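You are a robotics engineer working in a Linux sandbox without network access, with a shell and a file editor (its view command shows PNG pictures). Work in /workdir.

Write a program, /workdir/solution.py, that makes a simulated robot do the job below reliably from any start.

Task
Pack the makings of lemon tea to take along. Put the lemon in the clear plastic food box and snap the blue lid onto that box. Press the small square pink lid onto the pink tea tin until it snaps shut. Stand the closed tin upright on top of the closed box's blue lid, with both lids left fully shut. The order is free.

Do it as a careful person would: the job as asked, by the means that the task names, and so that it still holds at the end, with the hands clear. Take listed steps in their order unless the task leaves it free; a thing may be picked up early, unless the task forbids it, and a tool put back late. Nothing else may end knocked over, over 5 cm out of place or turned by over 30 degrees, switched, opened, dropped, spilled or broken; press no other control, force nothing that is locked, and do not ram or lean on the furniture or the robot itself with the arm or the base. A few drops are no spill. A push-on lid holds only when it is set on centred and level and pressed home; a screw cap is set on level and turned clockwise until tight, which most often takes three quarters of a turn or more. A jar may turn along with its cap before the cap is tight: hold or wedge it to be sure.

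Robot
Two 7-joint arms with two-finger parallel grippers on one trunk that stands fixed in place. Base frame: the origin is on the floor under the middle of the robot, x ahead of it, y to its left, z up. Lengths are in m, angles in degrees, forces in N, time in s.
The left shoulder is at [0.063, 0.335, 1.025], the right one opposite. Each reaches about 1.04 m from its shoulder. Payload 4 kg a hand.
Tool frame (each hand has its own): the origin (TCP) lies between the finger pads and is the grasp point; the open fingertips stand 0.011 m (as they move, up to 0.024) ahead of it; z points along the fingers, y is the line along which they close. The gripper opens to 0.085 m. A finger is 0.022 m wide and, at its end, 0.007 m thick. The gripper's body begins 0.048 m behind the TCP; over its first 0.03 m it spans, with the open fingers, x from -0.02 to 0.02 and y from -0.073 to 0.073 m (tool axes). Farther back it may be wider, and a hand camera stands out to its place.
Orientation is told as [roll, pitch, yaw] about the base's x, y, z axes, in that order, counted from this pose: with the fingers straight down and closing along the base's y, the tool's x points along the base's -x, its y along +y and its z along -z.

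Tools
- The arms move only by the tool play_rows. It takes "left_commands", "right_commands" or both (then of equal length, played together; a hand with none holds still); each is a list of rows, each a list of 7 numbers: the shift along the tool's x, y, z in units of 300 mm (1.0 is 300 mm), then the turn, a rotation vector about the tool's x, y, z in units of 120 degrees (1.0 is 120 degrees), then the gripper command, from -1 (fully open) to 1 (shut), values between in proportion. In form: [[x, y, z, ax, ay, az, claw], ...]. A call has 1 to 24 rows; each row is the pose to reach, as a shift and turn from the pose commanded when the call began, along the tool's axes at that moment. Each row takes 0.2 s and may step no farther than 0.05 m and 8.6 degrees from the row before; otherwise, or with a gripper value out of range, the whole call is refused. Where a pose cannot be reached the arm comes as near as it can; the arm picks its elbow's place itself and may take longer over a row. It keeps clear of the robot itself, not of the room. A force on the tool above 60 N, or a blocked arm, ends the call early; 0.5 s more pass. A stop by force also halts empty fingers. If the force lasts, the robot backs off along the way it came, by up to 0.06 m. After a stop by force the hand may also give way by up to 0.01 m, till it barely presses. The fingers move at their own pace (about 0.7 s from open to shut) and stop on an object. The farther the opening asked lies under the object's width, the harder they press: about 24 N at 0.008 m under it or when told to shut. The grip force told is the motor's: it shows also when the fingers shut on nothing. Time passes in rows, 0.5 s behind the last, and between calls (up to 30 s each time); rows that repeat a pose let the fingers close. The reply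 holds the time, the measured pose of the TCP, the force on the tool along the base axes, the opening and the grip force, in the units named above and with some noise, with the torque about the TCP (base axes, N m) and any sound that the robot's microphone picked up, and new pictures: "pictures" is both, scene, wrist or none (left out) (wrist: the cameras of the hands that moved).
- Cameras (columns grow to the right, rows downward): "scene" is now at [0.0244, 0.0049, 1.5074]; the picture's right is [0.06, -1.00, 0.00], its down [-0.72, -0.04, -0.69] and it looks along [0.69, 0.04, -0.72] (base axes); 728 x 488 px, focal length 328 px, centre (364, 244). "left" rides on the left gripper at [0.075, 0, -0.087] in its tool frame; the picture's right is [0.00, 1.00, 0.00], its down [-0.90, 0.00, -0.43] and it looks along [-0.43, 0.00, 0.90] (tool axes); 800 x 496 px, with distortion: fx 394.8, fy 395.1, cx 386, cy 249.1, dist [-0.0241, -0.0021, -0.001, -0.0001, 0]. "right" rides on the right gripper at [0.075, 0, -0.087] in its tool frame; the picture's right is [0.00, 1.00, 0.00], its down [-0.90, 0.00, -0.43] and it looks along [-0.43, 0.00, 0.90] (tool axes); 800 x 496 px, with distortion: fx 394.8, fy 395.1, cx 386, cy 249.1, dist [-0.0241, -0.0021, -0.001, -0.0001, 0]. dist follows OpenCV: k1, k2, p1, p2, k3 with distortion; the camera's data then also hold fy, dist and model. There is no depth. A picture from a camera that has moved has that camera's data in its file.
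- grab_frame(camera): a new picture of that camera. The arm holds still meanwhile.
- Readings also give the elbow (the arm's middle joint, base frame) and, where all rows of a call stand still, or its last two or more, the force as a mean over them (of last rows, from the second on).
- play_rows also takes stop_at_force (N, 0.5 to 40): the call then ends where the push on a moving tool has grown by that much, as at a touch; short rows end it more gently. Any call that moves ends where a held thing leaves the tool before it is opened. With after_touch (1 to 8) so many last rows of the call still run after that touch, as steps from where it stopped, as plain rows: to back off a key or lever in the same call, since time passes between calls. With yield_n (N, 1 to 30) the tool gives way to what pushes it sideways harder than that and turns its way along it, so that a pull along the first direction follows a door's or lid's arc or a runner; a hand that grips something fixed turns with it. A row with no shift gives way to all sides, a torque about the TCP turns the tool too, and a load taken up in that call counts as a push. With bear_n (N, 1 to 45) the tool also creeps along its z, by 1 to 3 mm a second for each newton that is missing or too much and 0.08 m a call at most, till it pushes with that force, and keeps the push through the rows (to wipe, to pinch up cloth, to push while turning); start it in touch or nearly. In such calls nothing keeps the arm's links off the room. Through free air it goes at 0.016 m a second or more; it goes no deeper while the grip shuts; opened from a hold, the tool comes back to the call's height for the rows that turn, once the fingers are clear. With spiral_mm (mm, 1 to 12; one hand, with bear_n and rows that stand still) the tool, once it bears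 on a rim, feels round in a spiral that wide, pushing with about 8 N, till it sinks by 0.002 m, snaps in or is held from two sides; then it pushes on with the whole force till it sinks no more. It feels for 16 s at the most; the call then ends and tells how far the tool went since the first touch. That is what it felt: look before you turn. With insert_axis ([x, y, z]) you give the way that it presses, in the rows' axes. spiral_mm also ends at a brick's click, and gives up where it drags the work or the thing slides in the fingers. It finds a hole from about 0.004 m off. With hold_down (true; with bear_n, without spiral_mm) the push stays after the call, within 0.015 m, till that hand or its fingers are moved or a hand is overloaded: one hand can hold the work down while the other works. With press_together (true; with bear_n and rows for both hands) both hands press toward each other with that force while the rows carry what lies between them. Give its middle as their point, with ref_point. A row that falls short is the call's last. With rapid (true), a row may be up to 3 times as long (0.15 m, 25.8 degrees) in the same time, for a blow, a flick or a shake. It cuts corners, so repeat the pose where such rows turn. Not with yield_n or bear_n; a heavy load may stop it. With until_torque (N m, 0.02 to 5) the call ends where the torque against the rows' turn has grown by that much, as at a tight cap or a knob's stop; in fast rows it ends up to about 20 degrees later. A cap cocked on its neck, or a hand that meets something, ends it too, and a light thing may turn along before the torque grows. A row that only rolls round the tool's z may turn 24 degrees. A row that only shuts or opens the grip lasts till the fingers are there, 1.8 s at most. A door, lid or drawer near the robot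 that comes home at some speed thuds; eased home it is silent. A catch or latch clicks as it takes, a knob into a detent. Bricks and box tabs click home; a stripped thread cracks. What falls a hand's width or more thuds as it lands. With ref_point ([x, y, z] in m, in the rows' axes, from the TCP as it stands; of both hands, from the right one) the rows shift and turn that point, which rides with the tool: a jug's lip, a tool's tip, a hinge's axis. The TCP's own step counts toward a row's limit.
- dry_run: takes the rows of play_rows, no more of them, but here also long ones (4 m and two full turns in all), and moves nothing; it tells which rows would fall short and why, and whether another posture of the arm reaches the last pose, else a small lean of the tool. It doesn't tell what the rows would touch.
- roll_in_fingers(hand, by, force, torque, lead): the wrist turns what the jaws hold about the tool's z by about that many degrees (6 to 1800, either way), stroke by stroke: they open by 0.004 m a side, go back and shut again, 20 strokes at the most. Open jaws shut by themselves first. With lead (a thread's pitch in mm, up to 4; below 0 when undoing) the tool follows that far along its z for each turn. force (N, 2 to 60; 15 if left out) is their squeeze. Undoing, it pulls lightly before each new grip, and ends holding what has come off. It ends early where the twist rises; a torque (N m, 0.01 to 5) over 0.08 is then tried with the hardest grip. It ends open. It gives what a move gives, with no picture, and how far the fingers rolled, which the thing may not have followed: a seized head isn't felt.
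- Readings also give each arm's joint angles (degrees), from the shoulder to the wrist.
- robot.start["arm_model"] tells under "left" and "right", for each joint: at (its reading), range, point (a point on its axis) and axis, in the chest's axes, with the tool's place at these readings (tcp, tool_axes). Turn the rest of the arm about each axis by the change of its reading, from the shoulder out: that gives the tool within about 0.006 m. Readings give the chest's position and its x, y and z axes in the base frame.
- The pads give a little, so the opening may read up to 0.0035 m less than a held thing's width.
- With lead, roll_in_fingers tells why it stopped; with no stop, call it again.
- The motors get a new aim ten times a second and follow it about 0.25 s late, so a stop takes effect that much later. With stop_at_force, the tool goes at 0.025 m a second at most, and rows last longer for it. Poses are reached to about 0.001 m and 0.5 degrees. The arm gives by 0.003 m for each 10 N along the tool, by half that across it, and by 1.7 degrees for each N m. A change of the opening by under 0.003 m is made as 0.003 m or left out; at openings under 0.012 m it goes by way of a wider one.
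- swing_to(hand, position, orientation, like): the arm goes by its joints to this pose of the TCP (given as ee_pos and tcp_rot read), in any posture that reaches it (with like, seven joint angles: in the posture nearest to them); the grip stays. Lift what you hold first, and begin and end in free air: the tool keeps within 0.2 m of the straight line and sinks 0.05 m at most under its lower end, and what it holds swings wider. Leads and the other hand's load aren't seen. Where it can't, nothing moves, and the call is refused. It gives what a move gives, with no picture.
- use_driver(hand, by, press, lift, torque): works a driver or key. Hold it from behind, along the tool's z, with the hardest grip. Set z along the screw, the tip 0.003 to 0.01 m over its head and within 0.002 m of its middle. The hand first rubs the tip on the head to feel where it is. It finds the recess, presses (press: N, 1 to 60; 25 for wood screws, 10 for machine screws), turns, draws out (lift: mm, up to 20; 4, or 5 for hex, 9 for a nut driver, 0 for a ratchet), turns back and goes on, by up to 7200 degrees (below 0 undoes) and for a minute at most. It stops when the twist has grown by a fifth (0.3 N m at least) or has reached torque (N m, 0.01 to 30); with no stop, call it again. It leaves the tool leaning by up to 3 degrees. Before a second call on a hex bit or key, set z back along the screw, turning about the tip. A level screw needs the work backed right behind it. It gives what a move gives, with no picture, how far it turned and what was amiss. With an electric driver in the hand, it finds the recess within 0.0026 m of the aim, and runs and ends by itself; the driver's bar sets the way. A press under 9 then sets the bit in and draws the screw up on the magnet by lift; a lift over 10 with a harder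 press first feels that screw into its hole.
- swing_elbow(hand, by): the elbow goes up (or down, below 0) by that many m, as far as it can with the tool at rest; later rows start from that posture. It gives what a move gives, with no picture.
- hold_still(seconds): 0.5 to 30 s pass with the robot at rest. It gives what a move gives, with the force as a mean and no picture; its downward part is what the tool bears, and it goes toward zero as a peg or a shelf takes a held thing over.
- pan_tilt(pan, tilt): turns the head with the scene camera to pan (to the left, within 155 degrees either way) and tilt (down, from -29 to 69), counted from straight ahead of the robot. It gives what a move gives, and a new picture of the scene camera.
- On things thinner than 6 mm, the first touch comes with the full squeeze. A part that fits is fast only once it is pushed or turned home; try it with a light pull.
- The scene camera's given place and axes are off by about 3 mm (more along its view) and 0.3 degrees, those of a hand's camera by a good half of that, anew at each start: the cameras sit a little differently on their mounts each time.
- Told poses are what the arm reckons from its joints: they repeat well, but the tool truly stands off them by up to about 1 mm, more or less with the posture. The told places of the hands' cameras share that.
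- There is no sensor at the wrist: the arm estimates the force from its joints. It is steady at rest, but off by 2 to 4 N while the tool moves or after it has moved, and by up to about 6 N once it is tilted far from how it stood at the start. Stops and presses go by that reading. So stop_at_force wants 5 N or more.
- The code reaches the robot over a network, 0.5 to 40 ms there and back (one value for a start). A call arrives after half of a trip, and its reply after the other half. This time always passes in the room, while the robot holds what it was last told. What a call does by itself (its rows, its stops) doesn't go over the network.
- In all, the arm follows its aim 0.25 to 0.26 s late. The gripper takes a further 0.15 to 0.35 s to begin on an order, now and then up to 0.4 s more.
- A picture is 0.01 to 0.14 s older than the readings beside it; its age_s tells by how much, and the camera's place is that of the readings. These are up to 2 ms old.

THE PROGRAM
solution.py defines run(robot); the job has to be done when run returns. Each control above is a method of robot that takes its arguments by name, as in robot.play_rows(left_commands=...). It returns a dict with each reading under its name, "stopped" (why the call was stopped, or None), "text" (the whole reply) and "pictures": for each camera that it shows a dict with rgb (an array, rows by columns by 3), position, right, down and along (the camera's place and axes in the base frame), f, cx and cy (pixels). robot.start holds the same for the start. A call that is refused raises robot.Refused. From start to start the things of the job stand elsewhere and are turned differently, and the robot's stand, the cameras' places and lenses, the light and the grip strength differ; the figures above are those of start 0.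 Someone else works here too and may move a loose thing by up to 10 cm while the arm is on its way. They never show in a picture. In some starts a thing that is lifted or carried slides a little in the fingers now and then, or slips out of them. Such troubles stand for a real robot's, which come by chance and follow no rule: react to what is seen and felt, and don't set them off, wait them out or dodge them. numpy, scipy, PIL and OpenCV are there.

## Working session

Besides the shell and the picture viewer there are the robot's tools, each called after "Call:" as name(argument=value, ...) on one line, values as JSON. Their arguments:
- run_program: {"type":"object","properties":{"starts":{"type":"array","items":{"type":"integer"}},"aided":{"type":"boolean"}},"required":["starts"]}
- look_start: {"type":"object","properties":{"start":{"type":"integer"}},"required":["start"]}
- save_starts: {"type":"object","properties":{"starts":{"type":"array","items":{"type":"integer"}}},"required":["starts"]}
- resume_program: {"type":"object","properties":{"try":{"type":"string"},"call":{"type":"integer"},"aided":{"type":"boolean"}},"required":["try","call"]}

Start 0 reads:
time_s: 0.0
left_ee_pos: [0.4904, 0.3904, 1.0729]
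left_tcp_rot: [0.0, 0.0, -0.1]
left_contact_force: [0.0, 0.0, 0.0]
left_moment: [0.0, 0.0, 0.0]
left_opening: 0.0851
left_gripper_force: 0.0
left_joint angles: [32.5, 24.1, 62.6, 82.6, -21.3, 86.0, -150.6]
left_elbow: [0.2138, 0.2418, 1.4059]
right_ee_pos: [0.4509, -0.0908, 1.0401]
right_tcp_rot: [0.1, 0.0, -0.1]
right_contact_force: [0.0, 0.0, 0.0]
right_moment: [0.0, 0.0, 0.0]
right_opening: 0.0851
right_gripper_force: 0.0
right_joint angles: [11.4, 24.1, -30.5, 80.6, 12.2, 78.6, 137.8]
right_elbow: [0.227, -0.3029, 1.4098]
chest position: [-0.0001, 0.0, 1.0248]
chest axes: [[1.0, -0.0002, 0.0], [0.0002, 1.0, 0.0], [0.0, 0.0, 1.0]]
head pan, tilt: [3.5, 46.0]
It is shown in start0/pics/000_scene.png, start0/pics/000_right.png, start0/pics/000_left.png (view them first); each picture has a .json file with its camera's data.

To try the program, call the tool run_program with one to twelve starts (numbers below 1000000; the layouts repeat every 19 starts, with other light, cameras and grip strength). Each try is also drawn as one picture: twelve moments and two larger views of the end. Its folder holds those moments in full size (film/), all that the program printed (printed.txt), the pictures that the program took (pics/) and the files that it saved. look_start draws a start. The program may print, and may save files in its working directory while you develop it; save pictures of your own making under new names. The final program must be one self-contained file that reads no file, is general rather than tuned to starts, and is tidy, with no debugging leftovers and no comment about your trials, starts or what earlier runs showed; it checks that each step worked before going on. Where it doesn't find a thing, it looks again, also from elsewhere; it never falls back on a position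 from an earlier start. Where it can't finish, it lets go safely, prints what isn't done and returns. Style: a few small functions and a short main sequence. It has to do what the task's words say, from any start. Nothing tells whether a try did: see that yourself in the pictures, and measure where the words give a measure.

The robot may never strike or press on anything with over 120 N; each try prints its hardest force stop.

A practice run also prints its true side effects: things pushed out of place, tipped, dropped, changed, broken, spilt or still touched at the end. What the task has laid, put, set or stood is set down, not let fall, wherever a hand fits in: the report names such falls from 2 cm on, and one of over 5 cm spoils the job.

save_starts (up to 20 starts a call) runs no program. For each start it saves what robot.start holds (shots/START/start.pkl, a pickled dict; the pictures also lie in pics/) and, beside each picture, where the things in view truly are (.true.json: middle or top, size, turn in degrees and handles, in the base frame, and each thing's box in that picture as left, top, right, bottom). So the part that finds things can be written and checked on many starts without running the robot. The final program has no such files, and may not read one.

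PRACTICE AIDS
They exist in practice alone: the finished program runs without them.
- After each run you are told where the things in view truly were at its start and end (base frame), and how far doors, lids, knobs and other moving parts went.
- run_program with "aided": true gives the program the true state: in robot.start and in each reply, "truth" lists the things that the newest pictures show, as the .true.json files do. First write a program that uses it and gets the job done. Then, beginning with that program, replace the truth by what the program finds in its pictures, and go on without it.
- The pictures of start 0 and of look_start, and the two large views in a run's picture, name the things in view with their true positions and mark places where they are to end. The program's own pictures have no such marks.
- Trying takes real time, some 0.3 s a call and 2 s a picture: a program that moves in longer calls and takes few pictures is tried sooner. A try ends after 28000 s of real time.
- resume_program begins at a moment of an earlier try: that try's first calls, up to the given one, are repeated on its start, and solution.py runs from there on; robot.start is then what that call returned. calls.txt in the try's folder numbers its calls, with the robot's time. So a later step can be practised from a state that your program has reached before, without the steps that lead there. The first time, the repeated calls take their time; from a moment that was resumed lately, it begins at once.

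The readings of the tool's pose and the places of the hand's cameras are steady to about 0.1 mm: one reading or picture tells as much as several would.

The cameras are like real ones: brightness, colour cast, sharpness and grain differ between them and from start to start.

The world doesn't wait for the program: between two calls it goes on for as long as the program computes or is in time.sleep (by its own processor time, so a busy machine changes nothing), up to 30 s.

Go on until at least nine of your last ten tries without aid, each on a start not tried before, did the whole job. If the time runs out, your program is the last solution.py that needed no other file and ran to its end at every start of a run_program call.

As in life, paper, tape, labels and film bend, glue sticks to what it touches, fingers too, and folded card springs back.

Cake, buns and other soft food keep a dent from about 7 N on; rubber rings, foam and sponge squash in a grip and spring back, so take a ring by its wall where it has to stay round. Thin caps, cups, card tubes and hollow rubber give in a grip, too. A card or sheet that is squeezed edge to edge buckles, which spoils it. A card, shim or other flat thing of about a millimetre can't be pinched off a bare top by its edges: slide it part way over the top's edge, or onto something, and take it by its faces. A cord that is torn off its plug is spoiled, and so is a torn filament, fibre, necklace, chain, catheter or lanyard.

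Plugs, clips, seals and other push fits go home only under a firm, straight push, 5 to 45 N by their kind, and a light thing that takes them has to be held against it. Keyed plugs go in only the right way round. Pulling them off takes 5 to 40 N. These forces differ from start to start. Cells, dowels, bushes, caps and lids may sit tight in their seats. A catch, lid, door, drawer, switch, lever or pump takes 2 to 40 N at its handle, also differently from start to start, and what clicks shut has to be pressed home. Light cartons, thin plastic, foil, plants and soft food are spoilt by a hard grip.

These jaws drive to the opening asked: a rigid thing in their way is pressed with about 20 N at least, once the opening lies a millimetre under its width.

```bash
cd /workdir; ls -laR . | head -50; cat start0/pics/*.json; nproc; free -g; python3 -c "import cv2,scipy,numpy;print(cv2.__version__,scipy.__version__,numpy.__version__)"; pip list 2>/dev/null | head -60
```

```text
.:
total 16
drwxr-xr-x  4 agent agent 4096 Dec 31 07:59 .
drwxr-xr-x 22 root  root  4096 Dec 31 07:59 ..
drwxr-xr-x  2 agent agent 4096 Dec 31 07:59 pics
drwxr-xr-x  3 agent agent 4096 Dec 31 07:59 start0

./pics:
total 8
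drwxr-xr-x 2 agent agent 4096 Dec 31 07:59 .
drwxr-xr-x 4 agent agent 4096 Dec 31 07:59 ..

./start0:
total 12
drwxr-xr-x 3 agent agent 4096 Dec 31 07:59 .
drwxr-xr-x 4 agent agent 4096 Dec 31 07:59 ..
drwxr-xr-x 2 agent agent 4096 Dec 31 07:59 pics

./start0/pics:
total 1560
drwxr-xr-x 2 agent agent   4096 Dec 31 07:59 .
drwxr-xr-x 3 agent agent   4096 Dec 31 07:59 ..
-rw-r--r-- 1 agent agent    277 Jan  1  1970 000_left.json
-rw-r--r-- 1 agent agent 490139 Jan  1  1970 000_left.png
-rw-r--r-- 1 agent agent    273 Jan  1  1970 000_right.json
-rw-r--r-- 1 agent agent 550201 Jan  1  1970 000_right.png
-rw-r--r-- 1 agent agent    196 Jan  1  1970 000_scene.json
-rw-r--r-- 1 agent agent 532234 Jan  1  1970 000_scene.png
{"position": [0.4155, 0.3902, 1.1601], "right": [0.0009, 1.0, -0.0007], "down": [0.9031, -0.0005, 0.4294], "along": [0.4294, -0.0009, -0.9031], "f": 394.8, "cx": 386.0, "cy": 249.1, "fy": 395.1, "dist": [-0.0241, -0.0021, -0.001, -0.0001, 0], "model": "radial", "age_s": 0.051}{"position": [0.3758, -0.0911, 1.1265], "right": [0.0013, 1.0, 0.0002], "down": [0.9028, -0.0013, 0.43], "along": [0.43, -0.0003, -0.9028], "f": 394.8, "cx": 386.0, "cy": 249.1, "fy": 395.1, "dist": [-0.0241, -0.0021, -0.001, -0.0001, 0], "model": "radial", "age_s": 0.038}{"position": [0.0244, 0.0049, 1.5074], "right": [0.0611, -0.9981, 0.0], "down": [-0.718, -0.044, -0.6946], "along": [0.6933, 0.0425, -0.7194], "f": 328.1, "cx": 364.0, "cy": 244.0, "age_s": 0.027}2
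               total        used        free      shared  buff/cache   available
Mem:               3           0           3           0           0           3
Swap:              0           0           0
4.12.0 1.16.1 2.3.5
```

View /workdir/start0/pics/000_scene.png

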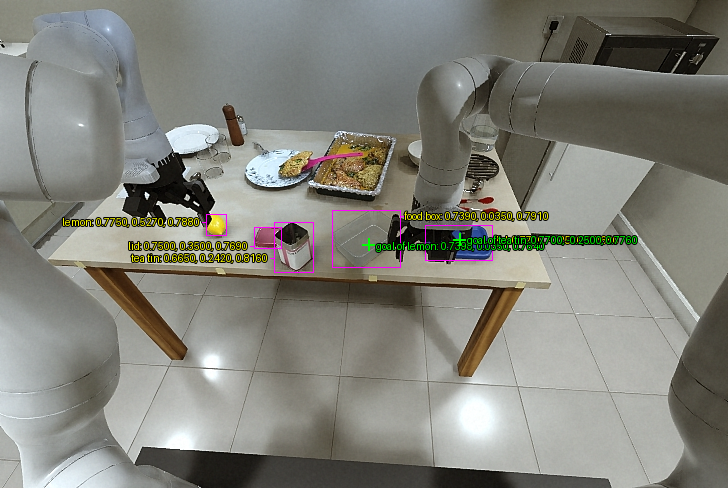

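View /workdir/start0/pics/000_right.png

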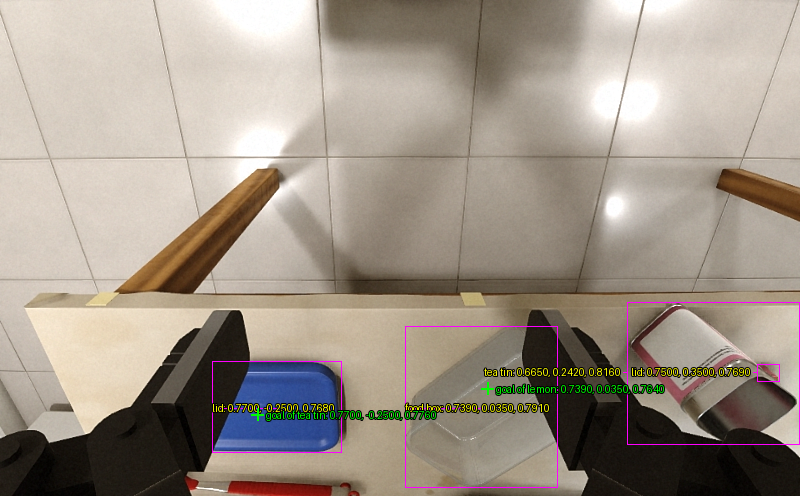

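View /workdir/start0/pics/000_left.png

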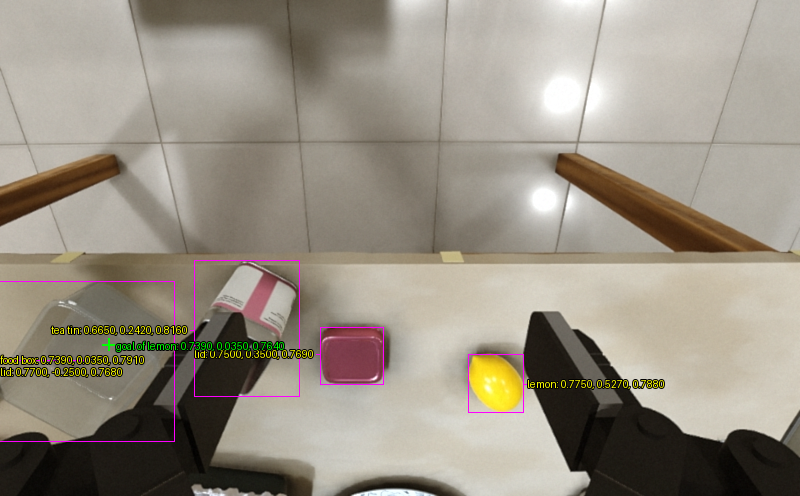

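Call:
save_starts(starts=[0,1,2,3,4,5,6,7,8,9,10,11,12,13,14,15,16,17,18,19])

```text
shots/0: start.pkl, pics/000_scene.true.json, pics/000_right.true.json, pics/000_left.true.json
shots/1: start.pkl, pics/000_scene.true.json, pics/000_right.true.json, pics/000_left.true.json
shots/2: start.pkl, pics/000_scene.true.json, pics/000_right.true.json, pics/000_left.true.json
shots/3: start.pkl, pics/000_scene.true.json, pics/000_right.true.json, pics/000_left.true.json
shots/4: start.pkl, pics/000_scene.true.json, pics/000_right.true.json, pics/000_left.true.json
shots/5: start.pkl, pics/000_scene.true.json, pics/000_right.true.json, pics/000_left.true.json
shots/6: start.pkl, pics/000_scene.true.json, pics/000_right.true.json, pics/000_left.true.json
shots/7: start.pkl, pics/000_scene.true.json, pics/000_right.true.json, pics/000_left.true.json
shots/8: start.pkl, pics/000_scene.true.json, pics/000_right.true.json, pics/000_left.true.json
shots/9: start.pkl, pics/000_scene.true.json, pics/000_right.true.json, pics/000_left.true.json
shots/10: start.pkl, pics/000_scene.true.json, pics/000_right.true.json, pics/000_left.true.json
shots/11: start.pkl, pics/000_scene.true.json, pics/000_right.true.json, pics/000_left.true.json
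shots/12: start.pkl, pics/000_scene.true.json, pics/000_right.true.json, pics/000_left.true.json
shots/13: start.pkl, pics/000_scene.true.json, pics/000_right.true.json, pics/000_left.true.json
shots/14: start.pkl, pics/000_scene.true.json, pics/000_right.true.json, pics/000_left.true.json
shots/15: start.pkl, pics/000_scene.true.json, pics/000_right.true.json, pics/000_left.true.json
shots/16: start.pkl, pics/000_scene.true.json, pics/000_right.true.json, pics/000_left.true.json
shots/17: start.pkl, pics/000_scene.true.json, pics/000_right.true.json, pics/000_left.true.json
shots/18: start.pkl, pics/000_scene.true.json, pics/000_right.true.json, pics/000_left.true.json
shots/19: start.pkl, pics/000_scene.true.json, pics/000_right.true.json, pics/000_left.true.json
```

```bash
cd /workdir; ls shots/0 shots/0/pics; cat shots/0/pics/000_scene.true.json; python3 -c "
import pickle
s=pickle.load(open('shots/0/start.pkl','rb'))
for k,v in s.items():
    if k=='pictures':
        for c,p in v.items(): print(c,{a:(b if a!='rgb' else b.shape) for a,b in p.items()})
    else: print(k,repr(v))
"
```

```text
shots/0:
pics
start.pkl

shots/0/pics:
000_left.json
000_left.png
000_left.true.json
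000_right.json
000_right.png
000_right.true.json
000_scene.json
000_scene.png
000_scene.true.json
{"time_s": 0.0, "things": [{"name": "lemon", "centre": [0.775, 0.527, 0.788], "size": [0.084, 0.058, 0.057], "yaw": 41.0, "tilt": 0, "foot_top_z": [0.76, 0.817], "box": [206, 214, 226, 235]}, {"name": "food box", "top": [0.739, 0.035, 0.764], "size": [0.16, 0.1], "yaw": 136.0}, {"name": "food box", "centre": [0.739, 0.035, 0.791], "size": [0.192, 0.132, 0.063], "yaw": 136.0, "tilt": 0, "foot_top_z": [0.76, 0.823], "box": [332, 210, 400, 267]}, {"name": "tea tin", "centre": [0.665, 0.242, 0.816], "size": [0.074, 0.074, 0.113], "yaw": 57.0, "tilt": 0, "foot_top_z": [0.76, 0.873], "box": [274, 222, 313, 272]}, {"name": "lid", "centre": [0.77, -0.25, 0.768], "size": [0.2, 0.14, 0.017], "yaw": -90.0, "tilt": 0, "foot_top_z": [0.76, 0.777], "box": [425, 225, 492, 260]}, {"name": "lid", "centre": [0.75, 0.35, 0.769], "size": [0.082, 0.082, 0.018], "yaw": -90.0, "tilt": 0, "foot_top_z": [0.76, 0.778], "box": [254, 227, 281, 248]}]}stopped None
text 'time_s: 0.0\nleft_ee_pos: [0.4904, 0.3904, 1.0729]\nleft_tcp_rot: [0.0, 0.0, -0.1]\nleft_contact_force: [0.0, 0.0, 0.0]\nleft_moment: [0.0, 0.0, 0.0]\nleft_opening: 0.0851\nleft_gripper_force: 0.0\nleft_joint angles: [32.5, 24.1, 62.6, 82.6, -21.3, 86.0, -150.6]\nleft_elbow: [0.2138, 0.2418, 1.4059]\nright_ee_pos: [0.4509, -0.0908, 1.0401]\nright_tcp_rot: [0.1, 0.0, -0.1]\nright_contact_force: [0.0, 0.0, 0.0]\nright_moment: [0.0, 0.0, 0.0]\nright_opening: 0.0851\nright_gripper_force: 0.0\nright_joint angles: [11.4, 24.1, -30.5, 80.6, 12.2, 78.6, 137.8]\nright_elbow: [0.227, -0.3029, 1.4098]\nchest position: [-0.0001, 0.0, 1.0248]\nchest axes: [[1.0, -0.0002, 0.0], [0.0002, 1.0, 0.0], [0.0, 0.0, 1.0]]\nhead pan, tilt: [3.5, 46.0]'
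time_s 0.0
left_ee_pos [0.4904, 0.3904, 1.0729]
left_tcp_rot [0.0, 0.0, -0.1]
left_contact_force [0.0, 0.0, 0.0]
left_moment [0.0, 0.0, 0.0]
left_opening 0.0851
left_gripper_force 0.0
left_joint angles [32.5, 24.1, 62.6, 82.6, -21.3, 86.0, -150.6]
left_elbow [0.2138, 0.2418, 1.4059]
right_ee_pos [0.4509, -0.0908, 1.0401]
right_tcp_rot [0.1, 0.0, -0.1]
right_contact_force [0.0, 0.0, 0.0]
right_moment [0.0, 0.0, 0.0]
right_opening 0.0851
right_gripper_force 0.0
right_joint angles [11.4, 24.1, -30.5, 80.6, 12.2, 78.6, 137.8]
right_elbow [0.227, -0.3029, 1.4098]
chest position [-0.0001, 0.0, 1.0248]
chest axes [[1.0, -0.0002, 0.0], [0.0002, 1.0, 0.0], [0.0, 0.0, 1.0]]
head pan, tilt [3.5, 46.0]
scene {'position': array([0.0244, 0.0049, 1.5074]), 'right': array([ 0.0611, -0.9981,  0.    ]), 'down': array([-0.718 , -0.044 , -0.6946]), 'along': array([ 0.6933,  0.0425, -0.7194]), 'f': 328.1, 'cx': 364.0, 'cy': 244.0, 'age_s': 0.027, 'rgb': (488, 728, 3)}
right {'position': array([ 0.3758, -0.0911,  1.1265]), 'right': array([1.3e-03, 1.0e+00, 2.0e-04]), 'down': array([ 0.9028, -0.0013,  0.43  ]), 'along': array([ 4.300e-01, -3.000e-04, -9.028e-01]), 'f': 394.8, 'cx': 386.0, 'cy': 249.1, 'fy': 395.1, 'dist': array([-0.0241, -0.0021, -0.001 , -0.0001,  0.    ]), 'model': 'radial', 'age_s': 0.038, 'rgb': (496, 800, 3)}
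left {'position': array([0.4155, 0.3902, 1.1601]), 'right': array([ 9.e-04,  1.e+00, -7.e-04]), 'down': array([ 9.031e-01, -5.000e-04,  4.294e-01]), 'along': array([ 4.294e-01, -9.000e-04, -9.031e-01]), 'f': 394.8, 'cx': 386.0, 'cy': 249.1, 'fy': 395.1, 'dist': array([-0.0241, -0.0021, -0.001 , -0.0001,  0.    ]), 'model': 'radial', 'age_s': 0.051, 'rgb': (496, 800, 3)}
arm_model {'left': {'at': [32.54, 24.13, 62.57, 82.62, -21.32, 86.04, -150.56], 'range': [[-175.0, 175.0], [-126.0, 126.0], [-175.0, 175.0], [2.0, 145.0], [-175.0, 175.0], [-117.0, 117.0], [-175.0, 175.0]], 'point': [[0.06, 0.33, -0.1284], [0.0629, 0.3345, 0.0], [0.1388, 0.2937, 0.192], [0.2141, 0.2422, 0.3817], [0.398, 0.3389, 0.3649], [0.4902, 0.3907, 0.3575], [0.4902, 0.3905, 0.1901]], 'axis': [[0.0, 0.0, -1.0], [0.5379, 0.843, 0.0], [0.3446, -0.2198, 0.9126], [-0.4351, 0.824, 0.3628], [0.8692, 0.4896, -0.0695], [-0.4908, 0.8713, 0.0002], [-0.0004, -0.0001, -1.0]], 'slides': [False, False, False, False, False, False, False], 'tcp': [0.4901, 0.3905, 0.048], 'tool_axes': [[-1.0, 0.0009, 0.0004], [0.0009, 1.0, -0.0001], [-0.0004, -0.0001, -1.0]]}, 'right': {'at': [11.42, 24.09, -30.54, 80.6, 12.17, 78.56, 137.76], 'range': [[-175.0, 175.0], [-126.0, 126.0], [-175.0, 175.0], [2.0, 145.0], [-175.0, 175.0], [-117.0, 117.0], [-175.0, 175.0]], 'point': [[0.06, -0.33, -0.1284], [0.0611, -0.3353, 0.0], [0.1465, -0.3245, 0.1921], [0.2267, -0.3027, 0.3854], [0.3741, -0.1608, 0.3456], [0.4509, -0.0909, 0.3246], [0.4508, -0.0906, 0.1572]], 'axis': [[0.0, 0.0, 1.0], [-0.1979, 0.9802, 0.0], [-0.4001, -0.0808, -0.9129], [-0.6252, 0.7524, 0.2074], [-0.7265, -0.6581, 0.1977], [-0.6713, 0.7412, 0.0007], [0.0, -0.001, 1.0]], 'slides': [False, False, False, False, False, False, False], 'tcp': [0.4508, -0.0905, 0.0151], 'tool_axes':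 [[-1.0, 0.0013, 0.0], [0.0013, 1.0, 0.001], [0.0, 0.001, -1.0]]}}
```

```bash
cd /workdir; cat > tr.py <<'E'
import json,pickle
for i in range(20):
    s=pickle.load(open(f'shots/{i}/start.pkl','rb'))
    th={}
    for c in ('scene','left','right'):
        for t in json.load(open(f'shots/{i}/pics/000_{c}.true.json'))['things']:
            if 'centre' in t: th[(t['name'],tuple(t['size']))]=t
    print(i,s['left_ee_pos'],s['right_ee_pos'],s['chest position'],s['head pan, tilt'], s['pictures']['scene']['f'],s['pictures']['left']['f'],s['pictures']['left']['dist'])
    for k,t in th.items(): print('   ',k,t['centre'],t['yaw'],t['tilt'],t['foot_top_z'])
E
python3 tr.py
python3 -c "
from PIL import Image
for k in range(0,20,6):
    M=Image.new('RGB',(728*2,488*3))
    for j,i in enumerate(range(k,min(k+6,20))):
        M.paste(Image.open(f'shots/{i}/pics/000_scene.png'),(728*(j%2),488*(j//2)))
    M.save(f'pics/m{k}.png')
"
```

```text
0 [0.4904, 0.3904, 1.0729] [0.4509, -0.0908, 1.0401] [-0.0001, 0.0, 1.0248] [3.5, 46.0] 328.1 394.8 [-0.0241 -0.0021 -0.001  -0.0001  0.    ]
    ('lemon', (0.084, 0.058, 0.057)) [0.775, 0.527, 0.788] 41.0 0 [0.76, 0.817]
    ('food box', (0.192, 0.132, 0.063)) [0.739, 0.035, 0.791] 136.0 0 [0.76, 0.823]
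    ('tea tin', (0.074, 0.074, 0.113)) [0.665, 0.242, 0.816] 57.0 0 [0.76, 0.873]
    ('lid', (0.2, 0.14, 0.017)) [0.77, -0.25, 0.768] -90.0 0 [0.76, 0.777]
    ('lid', (0.082, 0.082, 0.018)) [0.75, 0.35, 0.769] -90.0 0 [0.76, 0.778]
1 [0.3469, 0.7036, 1.0185] [0.4469, -0.108, 1.0637] [0.0001, -0.0, 1.0249] [12.5, 38.4] 308.0 394.8 [-0.0241 -0.0021 -0.001  -0.0001  0.    ]
    ('lemon', (0.084, 0.058, 0.057)) [0.825, 0.49, 0.788] -120.0 0 [0.76, 0.817]
    ('food box', (0.192, 0.132, 0.063)) [0.659, 0.016, 0.791] 30.0 0 [0.76, 0.823]
    ('tea tin', (0.074, 0.074, 0.113)) [0.731, 0.216, 0.816] 148.0 0 [0.76, 0.873]
    ('lid', (0.2, 0.14, 0.017)) [0.72, -0.25, 0.768] -90.0 0 [0.76, 0.777]
2 [0.4054, 0.6536, 1.0508] [0.4864, -0.2426, 1.0703] [0.0, -0.0001, 1.0249] [5.2, 49.0] 304.0 394.8 [-0.0241 -0.0021 -0.001  -0.0001  0.    ]
    ('lemon', (0.084, 0.058, 0.057)) [0.838, 0.41, 0.788] -2.0 0 [0.76, 0.817]
    ('food box', (0.192, 0.132, 0.063)) [0.707, -0.117, 0.791] 143.0 0 [0.76, 0.823]
    ('tea tin', (0.074, 0.074, 0.113)) [0.86, 0.114, 0.816] 53.0 0 [0.76, 0.873]
    ('lid', (0.2, 0.14, 0.017)) [0.77, -0.35, 0.768] -90.0 0 [0.76, 0.777]
3 [0.2875, 0.5941, 1.0504] [0.4346, -0.1499, 1.0539] [-0.0001, -0.0001, 1.0248] [-1.9, 45.5] 338.9 394.8 [-0.0241 -0.0021 -0.001  -0.0001  0.    ]
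    ('lemon', (0.084, 0.058, 0.057)) [0.828, 0.506, 0.788] 97.0 0 [0.76, 0.817]
    ('food box', (0.192, 0.132, 0.063)) [0.703, -0.026, 0.791] -118.0 0 [0.76, 0.823]
    ('tea tin', (0.074, 0.074, 0.113)) [0.72, 0.189, 0.816] -100.0 0 [0.76, 0.873]
    ('lid', (0.2, 0.14, 0.017)) [0.72, -0.3, 0.768] -90.0 0 [0.76, 0.777]
4 [0.4144, 0.1981, 1.0767] [0.5017, -0.2092, 1.0424] [0.0001, 0.0, 1.0249] [-7.3, 41.3] 311.7 394.8 [-0.0241 -0.0021 -0.001  -0.0001  0.    ]
    ('lemon', (0.084, 0.058, 0.057)) [0.86, 0.276, 0.788] -147.0 0 [0.76, 0.817]
    ('food box', (0.192, 0.132, 0.063)) [0.729, -0.084, 0.791] 17.0 0 [0.76, 0.823]
    ('tea tin', (0.074, 0.074, 0.113)) [0.677, 0.104, 0.816] -100.0 0 [0.76, 0.873]
    ('lid', (0.2, 0.14, 0.017)) [0.77, -0.3, 0.768] -90.0 0 [0.76, 0.777]
5 [0.293, 0.5858, 1.0813] [0.4325, -0.1555, 1.0612] [0.0, -0.0, 1.0248] [13.3, 51.5] 296.4 394.8 [-0.0241 -0.0021 -0.001  -0.0001  0.    ]
    ('lemon', (0.084, 0.058, 0.057)) [0.835, 0.46, 0.788] 133.0 0 [0.76, 0.817]
    ('food box', (0.192, 0.132, 0.063)) [0.658, -0.077, 0.791] -90.0 0 [0.76, 0.823]
    ('tea tin', (0.074, 0.074, 0.113)) [0.806, 0.146, 0.816] -147.0 0 [0.76, 0.873]
    ('lid', (0.2, 0.14, 0.017)) [0.72, -0.3, 0.768] -90.0 0 [0.76, 0.777]
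6 [0.289, 0.5925, 1.0909] [0.4383, -0.1394, 1.0682] [-0.0001, 0.0001, 1.0245] [-6.4, 50.5] 350.9 394.8 [-0.0241 -0.0021 -0.001  -0.0001  0.    ]
    ('lemon', (0.084, 0.058, 0.057)) [0.633, 0.398, 0.788] 162.0 0 [0.76, 0.817]
    ('food box', (0.192, 0.132, 0.063)) [0.708, -0.012, 0.791] 74.0 0 [0.76, 0.823]
    ('tea tin', (0.074, 0.074, 0.113)) [0.712, 0.192, 0.816] -132.0 0 [0.76, 0.873]
    ('lid', (0.2, 0.14, 0.017)) [0.67, -0.3, 0.768] -90.0 0 [0.76, 0.777]
7 [0.4009, 0.6582, 1.0389] [0.4171, -0.1937, 1.0936] [0.0001, -0.0, 1.0248] [10.4, 37.6] 294.7 394.8 [-0.0241 -0.0021 -0.001  -0.0001  0.    ]
    ('lemon', (0.084, 0.058, 0.057)) [0.812, 0.35, 0.788] -105.0 0 [0.76, 0.817]
    ('food box', (0.192, 0.132, 0.063)) [0.677, -0.073, 0.791] -71.0 0 [0.76, 0.823]
    ('tea tin', (0.074, 0.074, 0.113)) [0.825, 0.074, 0.816] -7.0 0 [0.76, 0.873]
    ('lid', (0.2, 0.14, 0.017)) [0.72, -0.3, 0.768] -90.0 0 [0.76, 0.777]
8 [0.2914, 0.5866, 1.1051] [0.4359, -0.1462, 1.0513] [-0.0, 0.0001, 1.0249] [7.2, 56.8] 282.7 394.8 [-0.0241 -0.0021 -0.001  -0.0001  0.    ]
    ('lemon', (0.084, 0.058, 0.057)) [0.799, 0.369, 0.788] -110.0 0 [0.76, 0.817]
    ('food box', (0.192, 0.132, 0.063)) [0.746, -0.05, 0.791] 86.0 0 [0.76, 0.823]
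    ('tea tin', (0.074, 0.074, 0.113)) [0.748, 0.17, 0.816] 87.0 0 [0.76, 0.873]
    ('lid', (0.2, 0.14, 0.017)) [0.72, -0.3, 0.768] -90.0 0 [0.76, 0.777]
9 [0.5047, 0.2005, 1.0067] [0.4913, -0.232, 1.0367] [-0.0003, 0.0001, 1.0247] [4.9, 33.5] 290.9 394.8 [-0.0241 -0.0021 -0.001  -0.0001  0.    ]
    ('lemon', (0.084, 0.058, 0.057)) [0.81, 0.144, 0.788] 170.0 0 [0.76, 0.817]
    ('food box', (0.192, 0.132, 0.063)) [0.726, -0.062, 0.791] 162.0 0 [0.76, 0.823]
    ('tea tin', (0.074, 0.074, 0.113)) [0.669, 0.145, 0.816] -72.0 0 [0.76, 0.873]
    ('lid', (0.2, 0.14, 0.017)) [0.72, -0.35, 0.768] -90.0 0 [0.76, 0.777]
    ('lid', (0.082, 0.082, 0.018)) [0.7, 0.25, 0.769] -90.0 0 [0.76, 0.778]
10 [0.3003, 0.5821, 1.085] [0.4364, -0.1445, 1.0499] [0.0002, 0.0, 1.0248] [-3.3, 34.7] 356.1 394.8 [-0.0241 -0.0021 -0.001  -0.0001  0.    ]
    ('lemon', (0.084, 0.058, 0.057)) [0.79, 0.406, 0.788] -164.0 0 [0.76, 0.817]
    ('food box', (0.192, 0.132, 0.063)) [0.821, -0.04, 0.791] -86.0 0 [0.76, 0.823]
    ('tea tin', (0.074, 0.074, 0.113)) [0.784, 0.131, 0.816] 13.0 0 [0.76, 0.873]
    ('lid', (0.2, 0.14, 0.017)) [0.77, -0.3, 0.768] -90.0 0 [0.76, 0.777]
11 [0.2726, 0.6017, 1.0854] [0.4461, -0.11, 1.094] [-0.0001, 0.0001, 1.0247] [0.5, 35.4] 342.3 394.8 [-0.0241 -0.0021 -0.001  -0.0001  0.    ]
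    ('lemon', (0.084, 0.058, 0.057)) [0.804, 0.531, 0.788] -65.0 0 [0.76, 0.817]
    ('food box', (0.192, 0.132, 0.063)) [0.677, 0.043, 0.791] -94.0 0 [0.76, 0.823]
    ('tea tin', (0.074, 0.074, 0.113)) [0.715, 0.222, 0.816] 96.0 0 [0.76, 0.873]
    ('lid', (0.2, 0.14, 0.017)) [0.72, -0.25, 0.768] -90.0 0 [0.76, 0.777]
12 [0.4955, 0.2235, 1.0434] [0.5038, -0.2048, 1.0494] [0.0002, -0.0, 1.0247] [-15.4, 53.5] 322.7 394.8 [-0.0241 -0.0021 -0.001  -0.0001  0.    ]
    ('lemon', (0.084, 0.058, 0.057)) [0.808, 0.132, 0.788] -157.0 0 [0.76, 0.817]
    ('food box', (0.192, 0.132, 0.063)) [0.728, -0.115, 0.791] -69.0 0 [0.76, 0.823]
    ('tea tin', (0.074, 0.074, 0.113)) [0.616, 0.067, 0.816] -48.0 0 [0.76, 0.873]
    ('lid', (0.2, 0.14, 0.017)) [0.72, -0.35, 0.768] -90.0 0 [0.76, 0.777]
    ('lid', (0.082, 0.082, 0.018)) [0.7, 0.25, 0.769] -90.0 0 [0.76, 0.778]
13 [0.513, 0.1802, 1.0266] [0.4199, -0.1878, 1.091] [0.0001, 0.0001, 1.0248] [0.5, 53.4] 378.1 394.8 [-0.0241 -0.0021 -0.001  -0.0001  0.    ]
    ('lemon', (0.084, 0.058, 0.057)) [0.759, 0.445, 0.788] -88.0 0 [0.76, 0.817]
    ('food box', (0.192, 0.132, 0.063)) [0.675, -0.117, 0.791] 19.0 0 [0.76, 0.823]
    ('tea tin', (0.074, 0.074, 0.113)) [0.707, 0.068, 0.816] -72.0 0 [0.76, 0.873]
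    ('lid', (0.2, 0.14, 0.017)) [0.72, -0.35, 0.768] -90.0 0 [0.76, 0.777]
    ('lid', (0.082, 0.082, 0.018)) [0.7, 0.25, 0.769] -90.0 0 [0.76, 0.778]
14 [0.2915, 0.591, 1.1112] [0.432, -0.1576, 1.0989] [0.0001, -0.0, 1.0249] [-6.8, 45.1] 348.7 394.8 [-0.0241 -0.0021 -0.001  -0.0001  0.    ]
    ('lemon', (0.084, 0.058, 0.057)) [0.786, 0.355, 0.788] -82.0 0 [0.76, 0.817]
    ('food box', (0.192, 0.132, 0.063)) [0.686, -0.02, 0.791] 39.0 0 [0.76, 0.823]
    ('tea tin', (0.074, 0.074, 0.113)) [0.649, 0.194, 0.816] -101.0 0 [0.76, 0.873]
    ('lid', (0.2, 0.14, 0.017)) [0.67, -0.3, 0.768] -90.0 0 [0.76, 0.777]
15 [0.3029, 0.5764, 1.0627] [0.5073, -0.1947, 1.031] [0.0001, -0.0001, 1.0248] [-7.2, 44.1] 316.1 394.8 [-0.0241 -0.0021 -0.001  -0.0001  0.    ]
    ('lemon', (0.084, 0.058, 0.057)) [0.793, 0.36, 0.788] -178.0 0 [0.76, 0.817]
    ('food box', (0.192, 0.132, 0.063)) [0.718, -0.074, 0.791] 98.0 0 [0.76, 0.823]
    ('tea tin', (0.074, 0.074, 0.113)) [0.818, 0.176, 0.816] -88.0 0 [0.76, 0.873]
    ('lid', (0.2, 0.14, 0.017)) [0.72, -0.35, 0.768] -90.0 0 [0.76, 0.777]
16 [0.4185, 0.1903, 1.105] [0.472, -0.2691, 1.0662] [-0.0001, 0.0002, 1.0248] [1.7, 35.9] 275.0 394.8 [-0.0241 -0.0021 -0.001  -0.0001  0.    ]
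    ('lemon', (0.084, 0.058, 0.057)) [0.85, 0.239, 0.788] -59.0 0 [0.76, 0.817]
    ('food box', (0.192, 0.132, 0.063)) [0.787, -0.112, 0.791] -141.0 0 [0.76, 0.823]
    ('tea tin', (0.074, 0.074, 0.113)) [0.704, 0.069, 0.816] 116.0 0 [0.76, 0.873]
    ('lid', (0.2, 0.14, 0.017)) [0.77, -0.35, 0.768] -90.0 0 [0.76, 0.777]
17 [0.2916, 0.5861, 1.1129] [0.4321, -0.1584, 1.1137] [-0.0001, -0.0, 1.0246] [-1.9, 37.8] 338.0 394.8 [-0.0241 -0.0021 -0.001  -0.0001  0.    ]
    ('lemon', (0.084, 0.058, 0.057)) [0.791, 0.45, 0.788] 134.0 0 [0.76, 0.817]
    ('food box', (0.192, 0.132, 0.063)) [0.657, -0.023, 0.791] -178.0 0 [0.76, 0.823]
    ('tea tin', (0.074, 0.074, 0.113)) [0.653, 0.111, 0.816] 85.0 0 [0.76, 0.873]
    ('lid', (0.2, 0.14, 0.017)) [0.72, -0.3, 0.768] -90.0 0 [0.76, 0.777]
18 [0.4955, 0.2231, 1.0537] [0.4331, -0.1543, 1.0902] [0.0, 0.0001, 1.0249] [2.3, 53.4] 311.3 394.8 [-0.0241 -0.0021 -0.001  -0.0001  0.    ]
    ('lemon', (0.084, 0.058, 0.057)) [0.66, 0.448, 0.788] -97.0 0 [0.76, 0.817]
    ('food box', (0.192, 0.132, 0.063)) [0.658, 0.021, 0.791] 5.0 0 [0.76, 0.823]
    ('tea tin', (0.074, 0.074, 0.113)) [0.774, 0.194, 0.816] -136.0 0 [0.76, 0.873]
    ('lid', (0.2, 0.14, 0.017)) [0.72, -0.3, 0.768] -90.0 0 [0.76, 0.777]
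    ('lid', (0.082, 0.082, 0.018)) [0.7, 0.3, 0.769] -90.0 0 [0.76, 0.778]
19 [0.5218, 0.348, 1.0516] [0.5311, -0.1153, 1.0232] [0.0001, -0.0, 1.0248] [2.5, 48.5] 329.1 394.8 [-0.0241 -0.0021 -0.001  -0.0001  0.    ]
    ('lemon', (0.084, 0.058, 0.057)) [0.775, 0.527, 0.788] 41.0 0 [0.76, 0.817]
    ('food box', (0.192, 0.132, 0.063)) [0.739, 0.035, 0.791] 136.0 0 [0.76, 0.823]
    ('tea tin', (0.074, 0.074, 0.113)) [0.665, 0.242, 0.816] 57.0 0 [0.76, 0.873]
    ('lid', (0.2, 0.14, 0.017)) [0.77, -0.25, 0.768] -90.0 0 [0.76, 0.777]
    ('lid', (0.082, 0.082, 0.018)) [0.75, 0.35, 0.769] -90.0 0 [0.76, 0.778]
```

View /workdir/pics/m0.png

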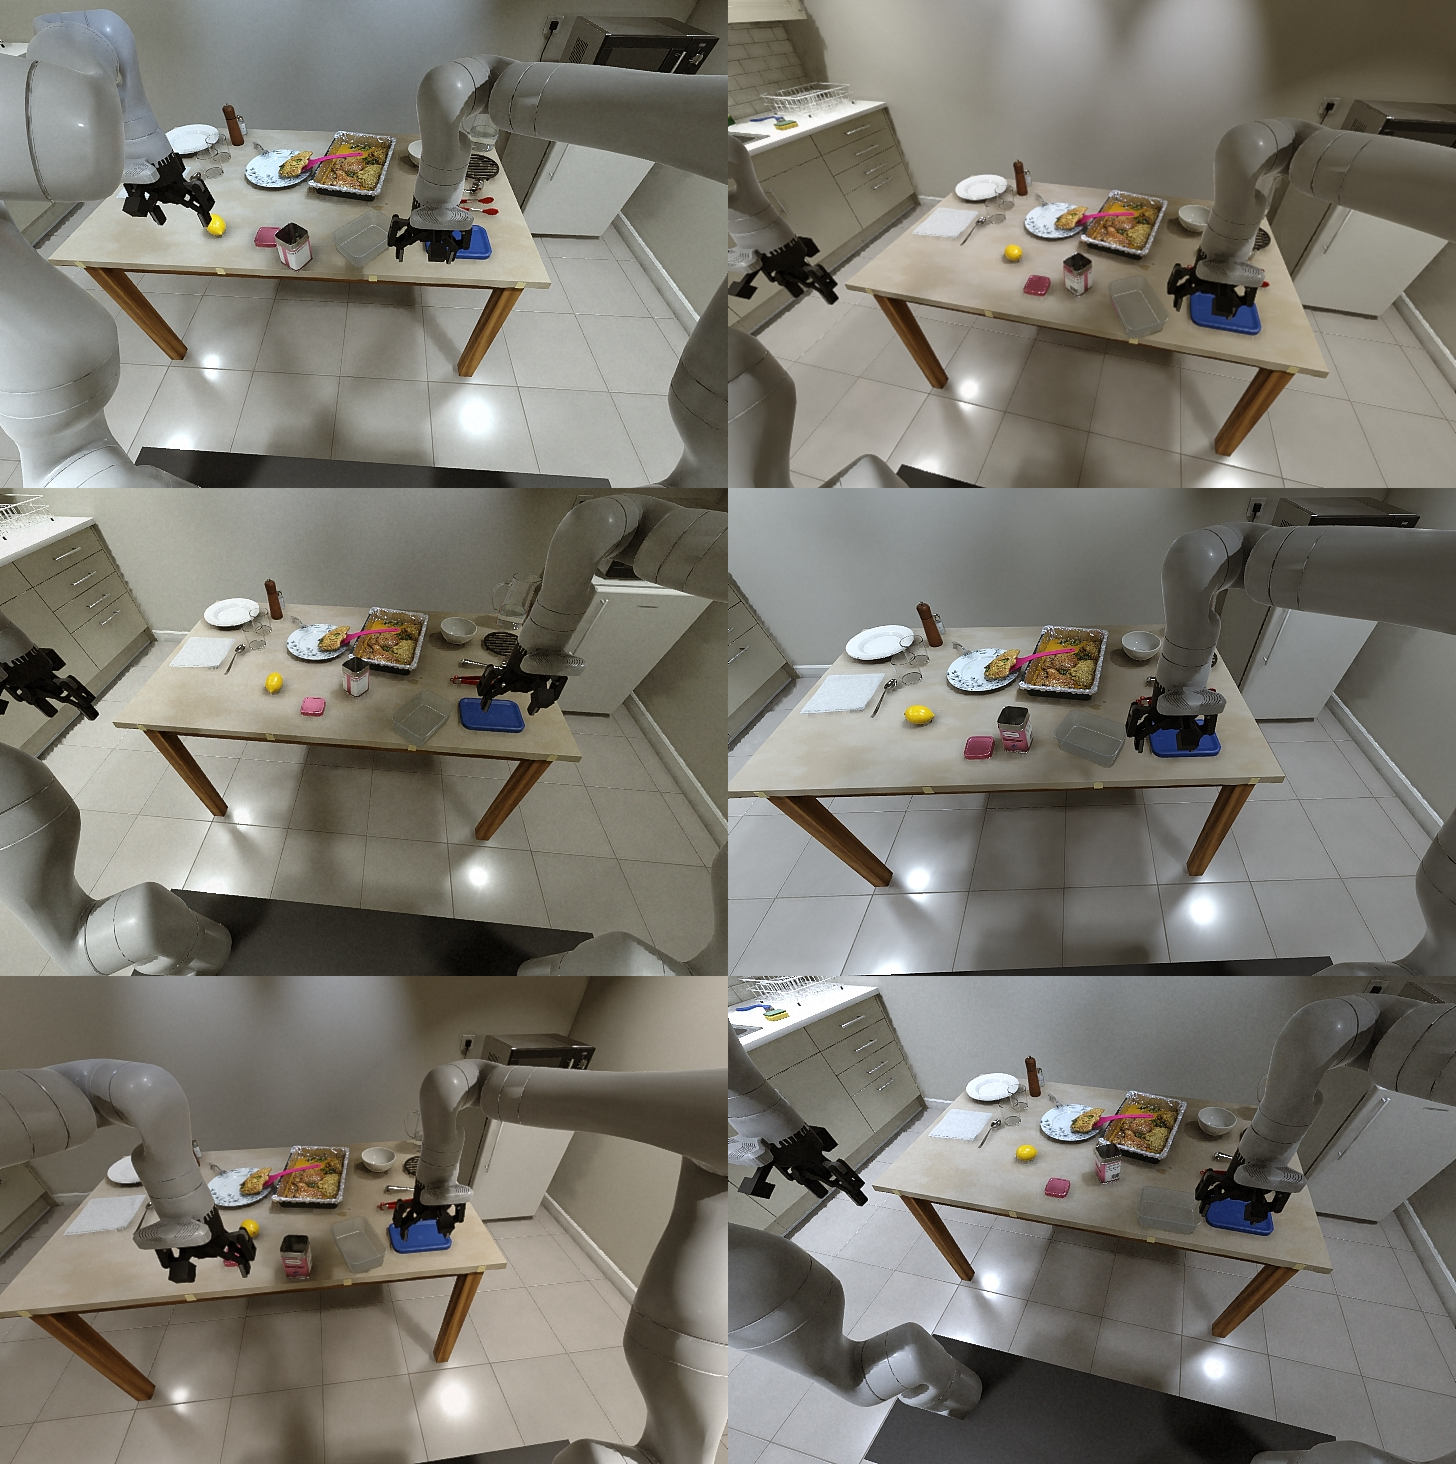

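```bash
cd /workdir; mkdir -p dev; cat > dev/base.py <<'E'
import numpy as np, cv2, pickle
from scipy.spatial.transform import Rotation as Rot
DOWN = np.diag([-1.0, 1.0, -1.0])
def rz(d): return Rot.from_euler('z', d, degrees=True).as_matrix()
def ori(roll=0,pitch=0,yaw=0): return Rot.from_euler('xyz',[roll,pitch,yaw],degrees=True).as_matrix() @ DOWN
def claw(w): return float(np.clip(1-2*w/0.085,-1,1))
class Arms:
    def __init__(s, robot):
        s.r=robot; s.last=robot.start; s.p={}; s.R={}; s.w={}
        for h in ('left','right'):
            s.sync(h); s.w[h]=s.last[h+'_opening']
        s.n=0
    def sync(s,h):
        s.p[h]=np.array(s.last[h+'_ee_pos']); s.R[h]=ori(*s.last[h+'_tcp_rot'])
    def move(s, goals, step=0.04, turn=8.0, hold=0, **kw):
        # goals: hand -> (p,R,w)
        G={h:(s.p[h] if g[0] is None else np.array(g[0],float), s.R[h] if g[1] is None else g[1], s.w[h] if g[2] is None else g[2]) for h,g in goals.items()}
        n=1
        for h,(p,R,w) in G.items():
            n=max(n,int(np.ceil(np.linalg.norm(p-s.p[h])/step)),int(np.ceil(np.degrees(Rot.from_matrix(s.R[h].T@R).magnitude())/turn)))
        path={}
        for h,(p,R,w) in G.items():
            rv=Rot.from_matrix(s.R[h].T@R).as_rotvec()
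            path[h]=[(s.p[h]+(p-s.p[h])*t, s.R[h]@Rot.from_rotvec(rv*t).as_matrix()) for t in list(np.arange(1,n+1)/n)+[1]*hold]
        for k in range(0,n+hold,24):
            cmd={}
            for h in G:
                cmd[h+'_commands']=[[*(s.R[h].T@(p-s.p[h])/0.3), *(Rot.from_matrix(s.R[h].T@R).as_rotvec(degrees=True)/120), claw(G[h][2])] for p,R in path[h][k:k+24]]
                cmd[h+'_commands']=[[float(x) for x in r] for r in cmd[h+'_commands']]
            s.last=s.r.play_rows(**cmd,**kw)
            for h in G:
                s.p[h],s.R[h]=path[h][k:k+24][-1]; s.w[h]=G[h][2]
                e=np.array(s.last[h+'_ee_pos'])-s.p[h]
                print(h,'err',np.round(e*1000,1),'pos',s.last[h+'_ee_pos'],s.last[h+'_tcp_rot'],'F',s.last[h+'_contact_force'],'op',s.last[h+'_opening'],s.last[h+'_gripper_force'],s.last[h+'_joint angles'],s.last['stopped'],flush=True)
                if s.last['stopped'] or 'bear_n' in kw or np.linalg.norm(e)>0.02: s.sync(h)
            if s.last['stopped']: break
        return s.last
    def go(s,h,p=None,R=None,w=None,**kw): return s.move({h:(p,R,w)},**kw)
    def shot(s,cam,name):
        r=s.r.grab_frame(camera=cam); pic=r['pictures'][cam]
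        pickle.dump((pic,r.get('truth')),open(f'{name}.pkl','wb'))
        return pic,r.get('truth')
def truth(t):
    o={}
    for x in t or []:
        if 'centre' not in x: continue
        n={'lemon':'lemon','food box':'box','tea tin':'tin'}.get(x['name'])
        if x['name']=='lid': n='blue' if x['size'][0]>0.15 else 'pink'
        if n: o[n]=(np.array(x['centre']),x['yaw'],x['tilt'],x['foot_top_z'])
    return o
E
cat > dev/e1.py <<'E'
def look(A,h,target,dist,pitch,yaw,name):
    # camera looks at target
    R=ori(0,pitch,yaw)
    al=R@np.array([-0.43,0,0.903]); cp=np.array(target)-al*dist
    p=cp-R@np.array([0.075,0,-0.087])
    print(name,p)
    A.go(h,p,R); return A.shot(h,name)
def run(robot):
    A=Arms(robot); T=truth(robot.start['truth']); print(T)
    look(A,'right',T['blue'][0],0.25,25,0,'blue_top')
    print(A.last['text'], A.last.keys())
    look(A,'right',T['blue'][0],0.22,-25,0,'blue_obl')
    look(A,'right',T['blue'][0],0.28,-48,0,'blue_obl2')
    look(A,'right',T['blue'][0],0.35,0,0,'blue_far')
    look(A,'right',T['box'][0],0.3,25,0,'box_top')
    look(A,'right',T['box'][0],0.28,-20,0,'box_obl')
    A.go('right',[0.5,-0.4,1.05],ori())
    look(A,'left',T['pink'][0],0.25,25,0,'pink_top')
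    look(A,'left',T['pink'][0],0.2,-20,-30,'pink_obl')
    look(A,'left',T['pink'][0],0.3,0,0,'pink_far')
    look(A,'left',T['tin'][0]+[0,0,0.056],0.2,25,0,'tin_top')
    look(A,'left',T['tin'][0]+[0,0,0.056],0.2,-20,0,'tin_obl')
E
cat dev/base.py dev/e1.py > solution.py
```

```text
(no output)
```

Call:
run_program(starts=[0], aided=true)

```text
start 0: the program ran to its end; ended at 28 s after 23 calls; force stops 0; side effects: none; picture: runs/002_start0/film.png
truly, at the start (base frame, m): lemon middle [0.775, 0.527, 0.788], turned 41.0 degrees; food box top [0.739, 0.035, 0.764], turned 136.0 degrees; food box middle [0.739, 0.035, 0.791], turned 136.0 degrees; tea tin middle [0.665, 0.242, 0.816], turned 57.0 degrees; lid middle [0.77, -0.25, 0.768], turned -90.0 degrees; lid middle [0.75, 0.35, 0.769], turned -90.0 degrees
truly, at the end (base frame, m): lemon middle [0.775, 0.527, 0.788], turned 41.0 degrees; food box top [0.739, 0.035, 0.764], turned 136.0 degrees; food box middle [0.739, 0.035, 0.791], turned 136.0 degrees; tea tin middle [0.665, 0.242, 0.816], turned 57.0 degrees; lid middle [0.77, -0.25, 0.768], turned -90.0 degrees; lid middle [0.75, 0.35, 0.769], turned -90.0 degrees
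t_ee_pos', 'right_tcp_rot', 'right_contact_force', 'right_moment', 'right_opening', 'right_gripper_force', 'right_joint angles', 'right_elbow', 'right hand out of reach, approached as far as the arm can', "right joints allow a turn about the tool's z of", 'chest position', 'chest axes', 'head pan, tilt', 'truth', 'pictures'])
blue_obl [ 0.70504681 -0.25        0.86091501]
right err [-0.   0.8  0.7] pos [0.705, -0.2492, 0.8616] [0.3, -25.1, 0.0] F [-2.0, -1.3, -0.4] op 0.0851 0.1 [-1.0, 42.5, -16.1, 87.8, 30.6, 28.7, 147.2] None
blue_obl2 [ 0.61637833 -0.25        0.84522984]
right err [0.5 1.1 0.8] pos [0.6169, -0.2489, 0.846] [0.6, -48.1, -0.5] F [-1.8, -1.3, -1.1] op 0.0851 0.1 [43.3, 44.1, 42.0, 128.9, 19.9, -34.6, 135.5] None
blue_far [ 0.6945  -0.25     0.99705]
right err [-0.8 -0.3  0.8] pos [0.6937, -0.2503, 0.9978] [0.5, -0.1, 0.1] F [-0.3, -0.5, -1.2] op 0.0851 0.0 [-1.4, 52.9, -30.0, 36.3, 23.1, 94.1, 164.2] None
box_top [0.76777888 0.035      0.98049139]
right err [ -61.2 -236.3   13.3] pos [0.7066, -0.2013, 0.9938] [0.4, 4.0, -0.1] F [0.0, 1.0, -0.8] op 0.0851 0.1 [9.8, 66.5, -26.8, 4.5, 24.6, 113.3, 167.5] None
box_obl [0.63961733 0.035      0.93131091]
right err [-0.5 -1.   0.4] pos [0.6391, 0.034, 0.9317] [-0.3, -20.2, 0.1] F [-1.6, -2.1, -0.7] op 0.0851 0.1 [28.7, 46.9, -19.7, 62.5, 32.0, 60.0, 126.3] None
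right err [0.9 0.2 0.7] pos [0.5009, -0.3998, 1.0507] [-0.2, 0.1, 0.2] F [-0.6, -0.5, -1.2] op 0.0851 0.0 [-35.1, 23.9, -39.8, 81.1, 15.5, 80.5, 175.3] None
pink_top [0.77918328 0.35       0.9084853 ]
left err [-115.1   16.7   65.2] pos [0.6641, 0.3667, 0.9737] [0.0, 15.0, -0.1] F [-1.2, 1.8, 0.0] op 0.0851 0.0 [1.4, 63.8, 35.8, 16.5, -30.0, 117.4, -170.7] None
pink_obl [0.71332408 0.37117485 0.85319301]
left err [ 0.5 -1.1  1.7] pos [0.7138, 0.3701, 0.8549] [0.0, -19.9, -30.2] F [-1.4, 1.3, -0.7] op 0.0851 0.1 [4.3, 48.1, 26.2, 76.8, -43.6, 50.6, -112.2] None
pink_far [0.696  0.35   0.9529]
left err [-0.1 -0.1  0.3] pos [0.6959, 0.3499, 0.9532] [0.0, -0.1, 0.2] F [0.2, 1.2, -1.8] op 0.0851 0.0 [13.3, 53.8, 45.3, 46.8, -35.0, 89.3, -162.3] None
tin_top [0.69458768 0.242      0.96147921]
left err [-0.2 60.8 -5.2] pos [0.6944, 0.3028, 0.9563] [0.1, 10.7, 0.2] F [-1.0, 1.5, -0.3] op 0.0851 0.0 [8.5, 68.1, 68.6, 13.4, -63.3, 117.2, -175.3] None
tin_obl [0.6226503  0.242      0.95619301]
left err [-0.4 -0.2  0.7] pos [0.6223, 0.2418, 0.9569] [-0.2, -20.2, -0.2] F [0.2, 0.5, 0.3] op 0.0851 0.1 [55.1, 51.8, 86.8, 94.2, -64.9, 69.0, -140.5] None
```

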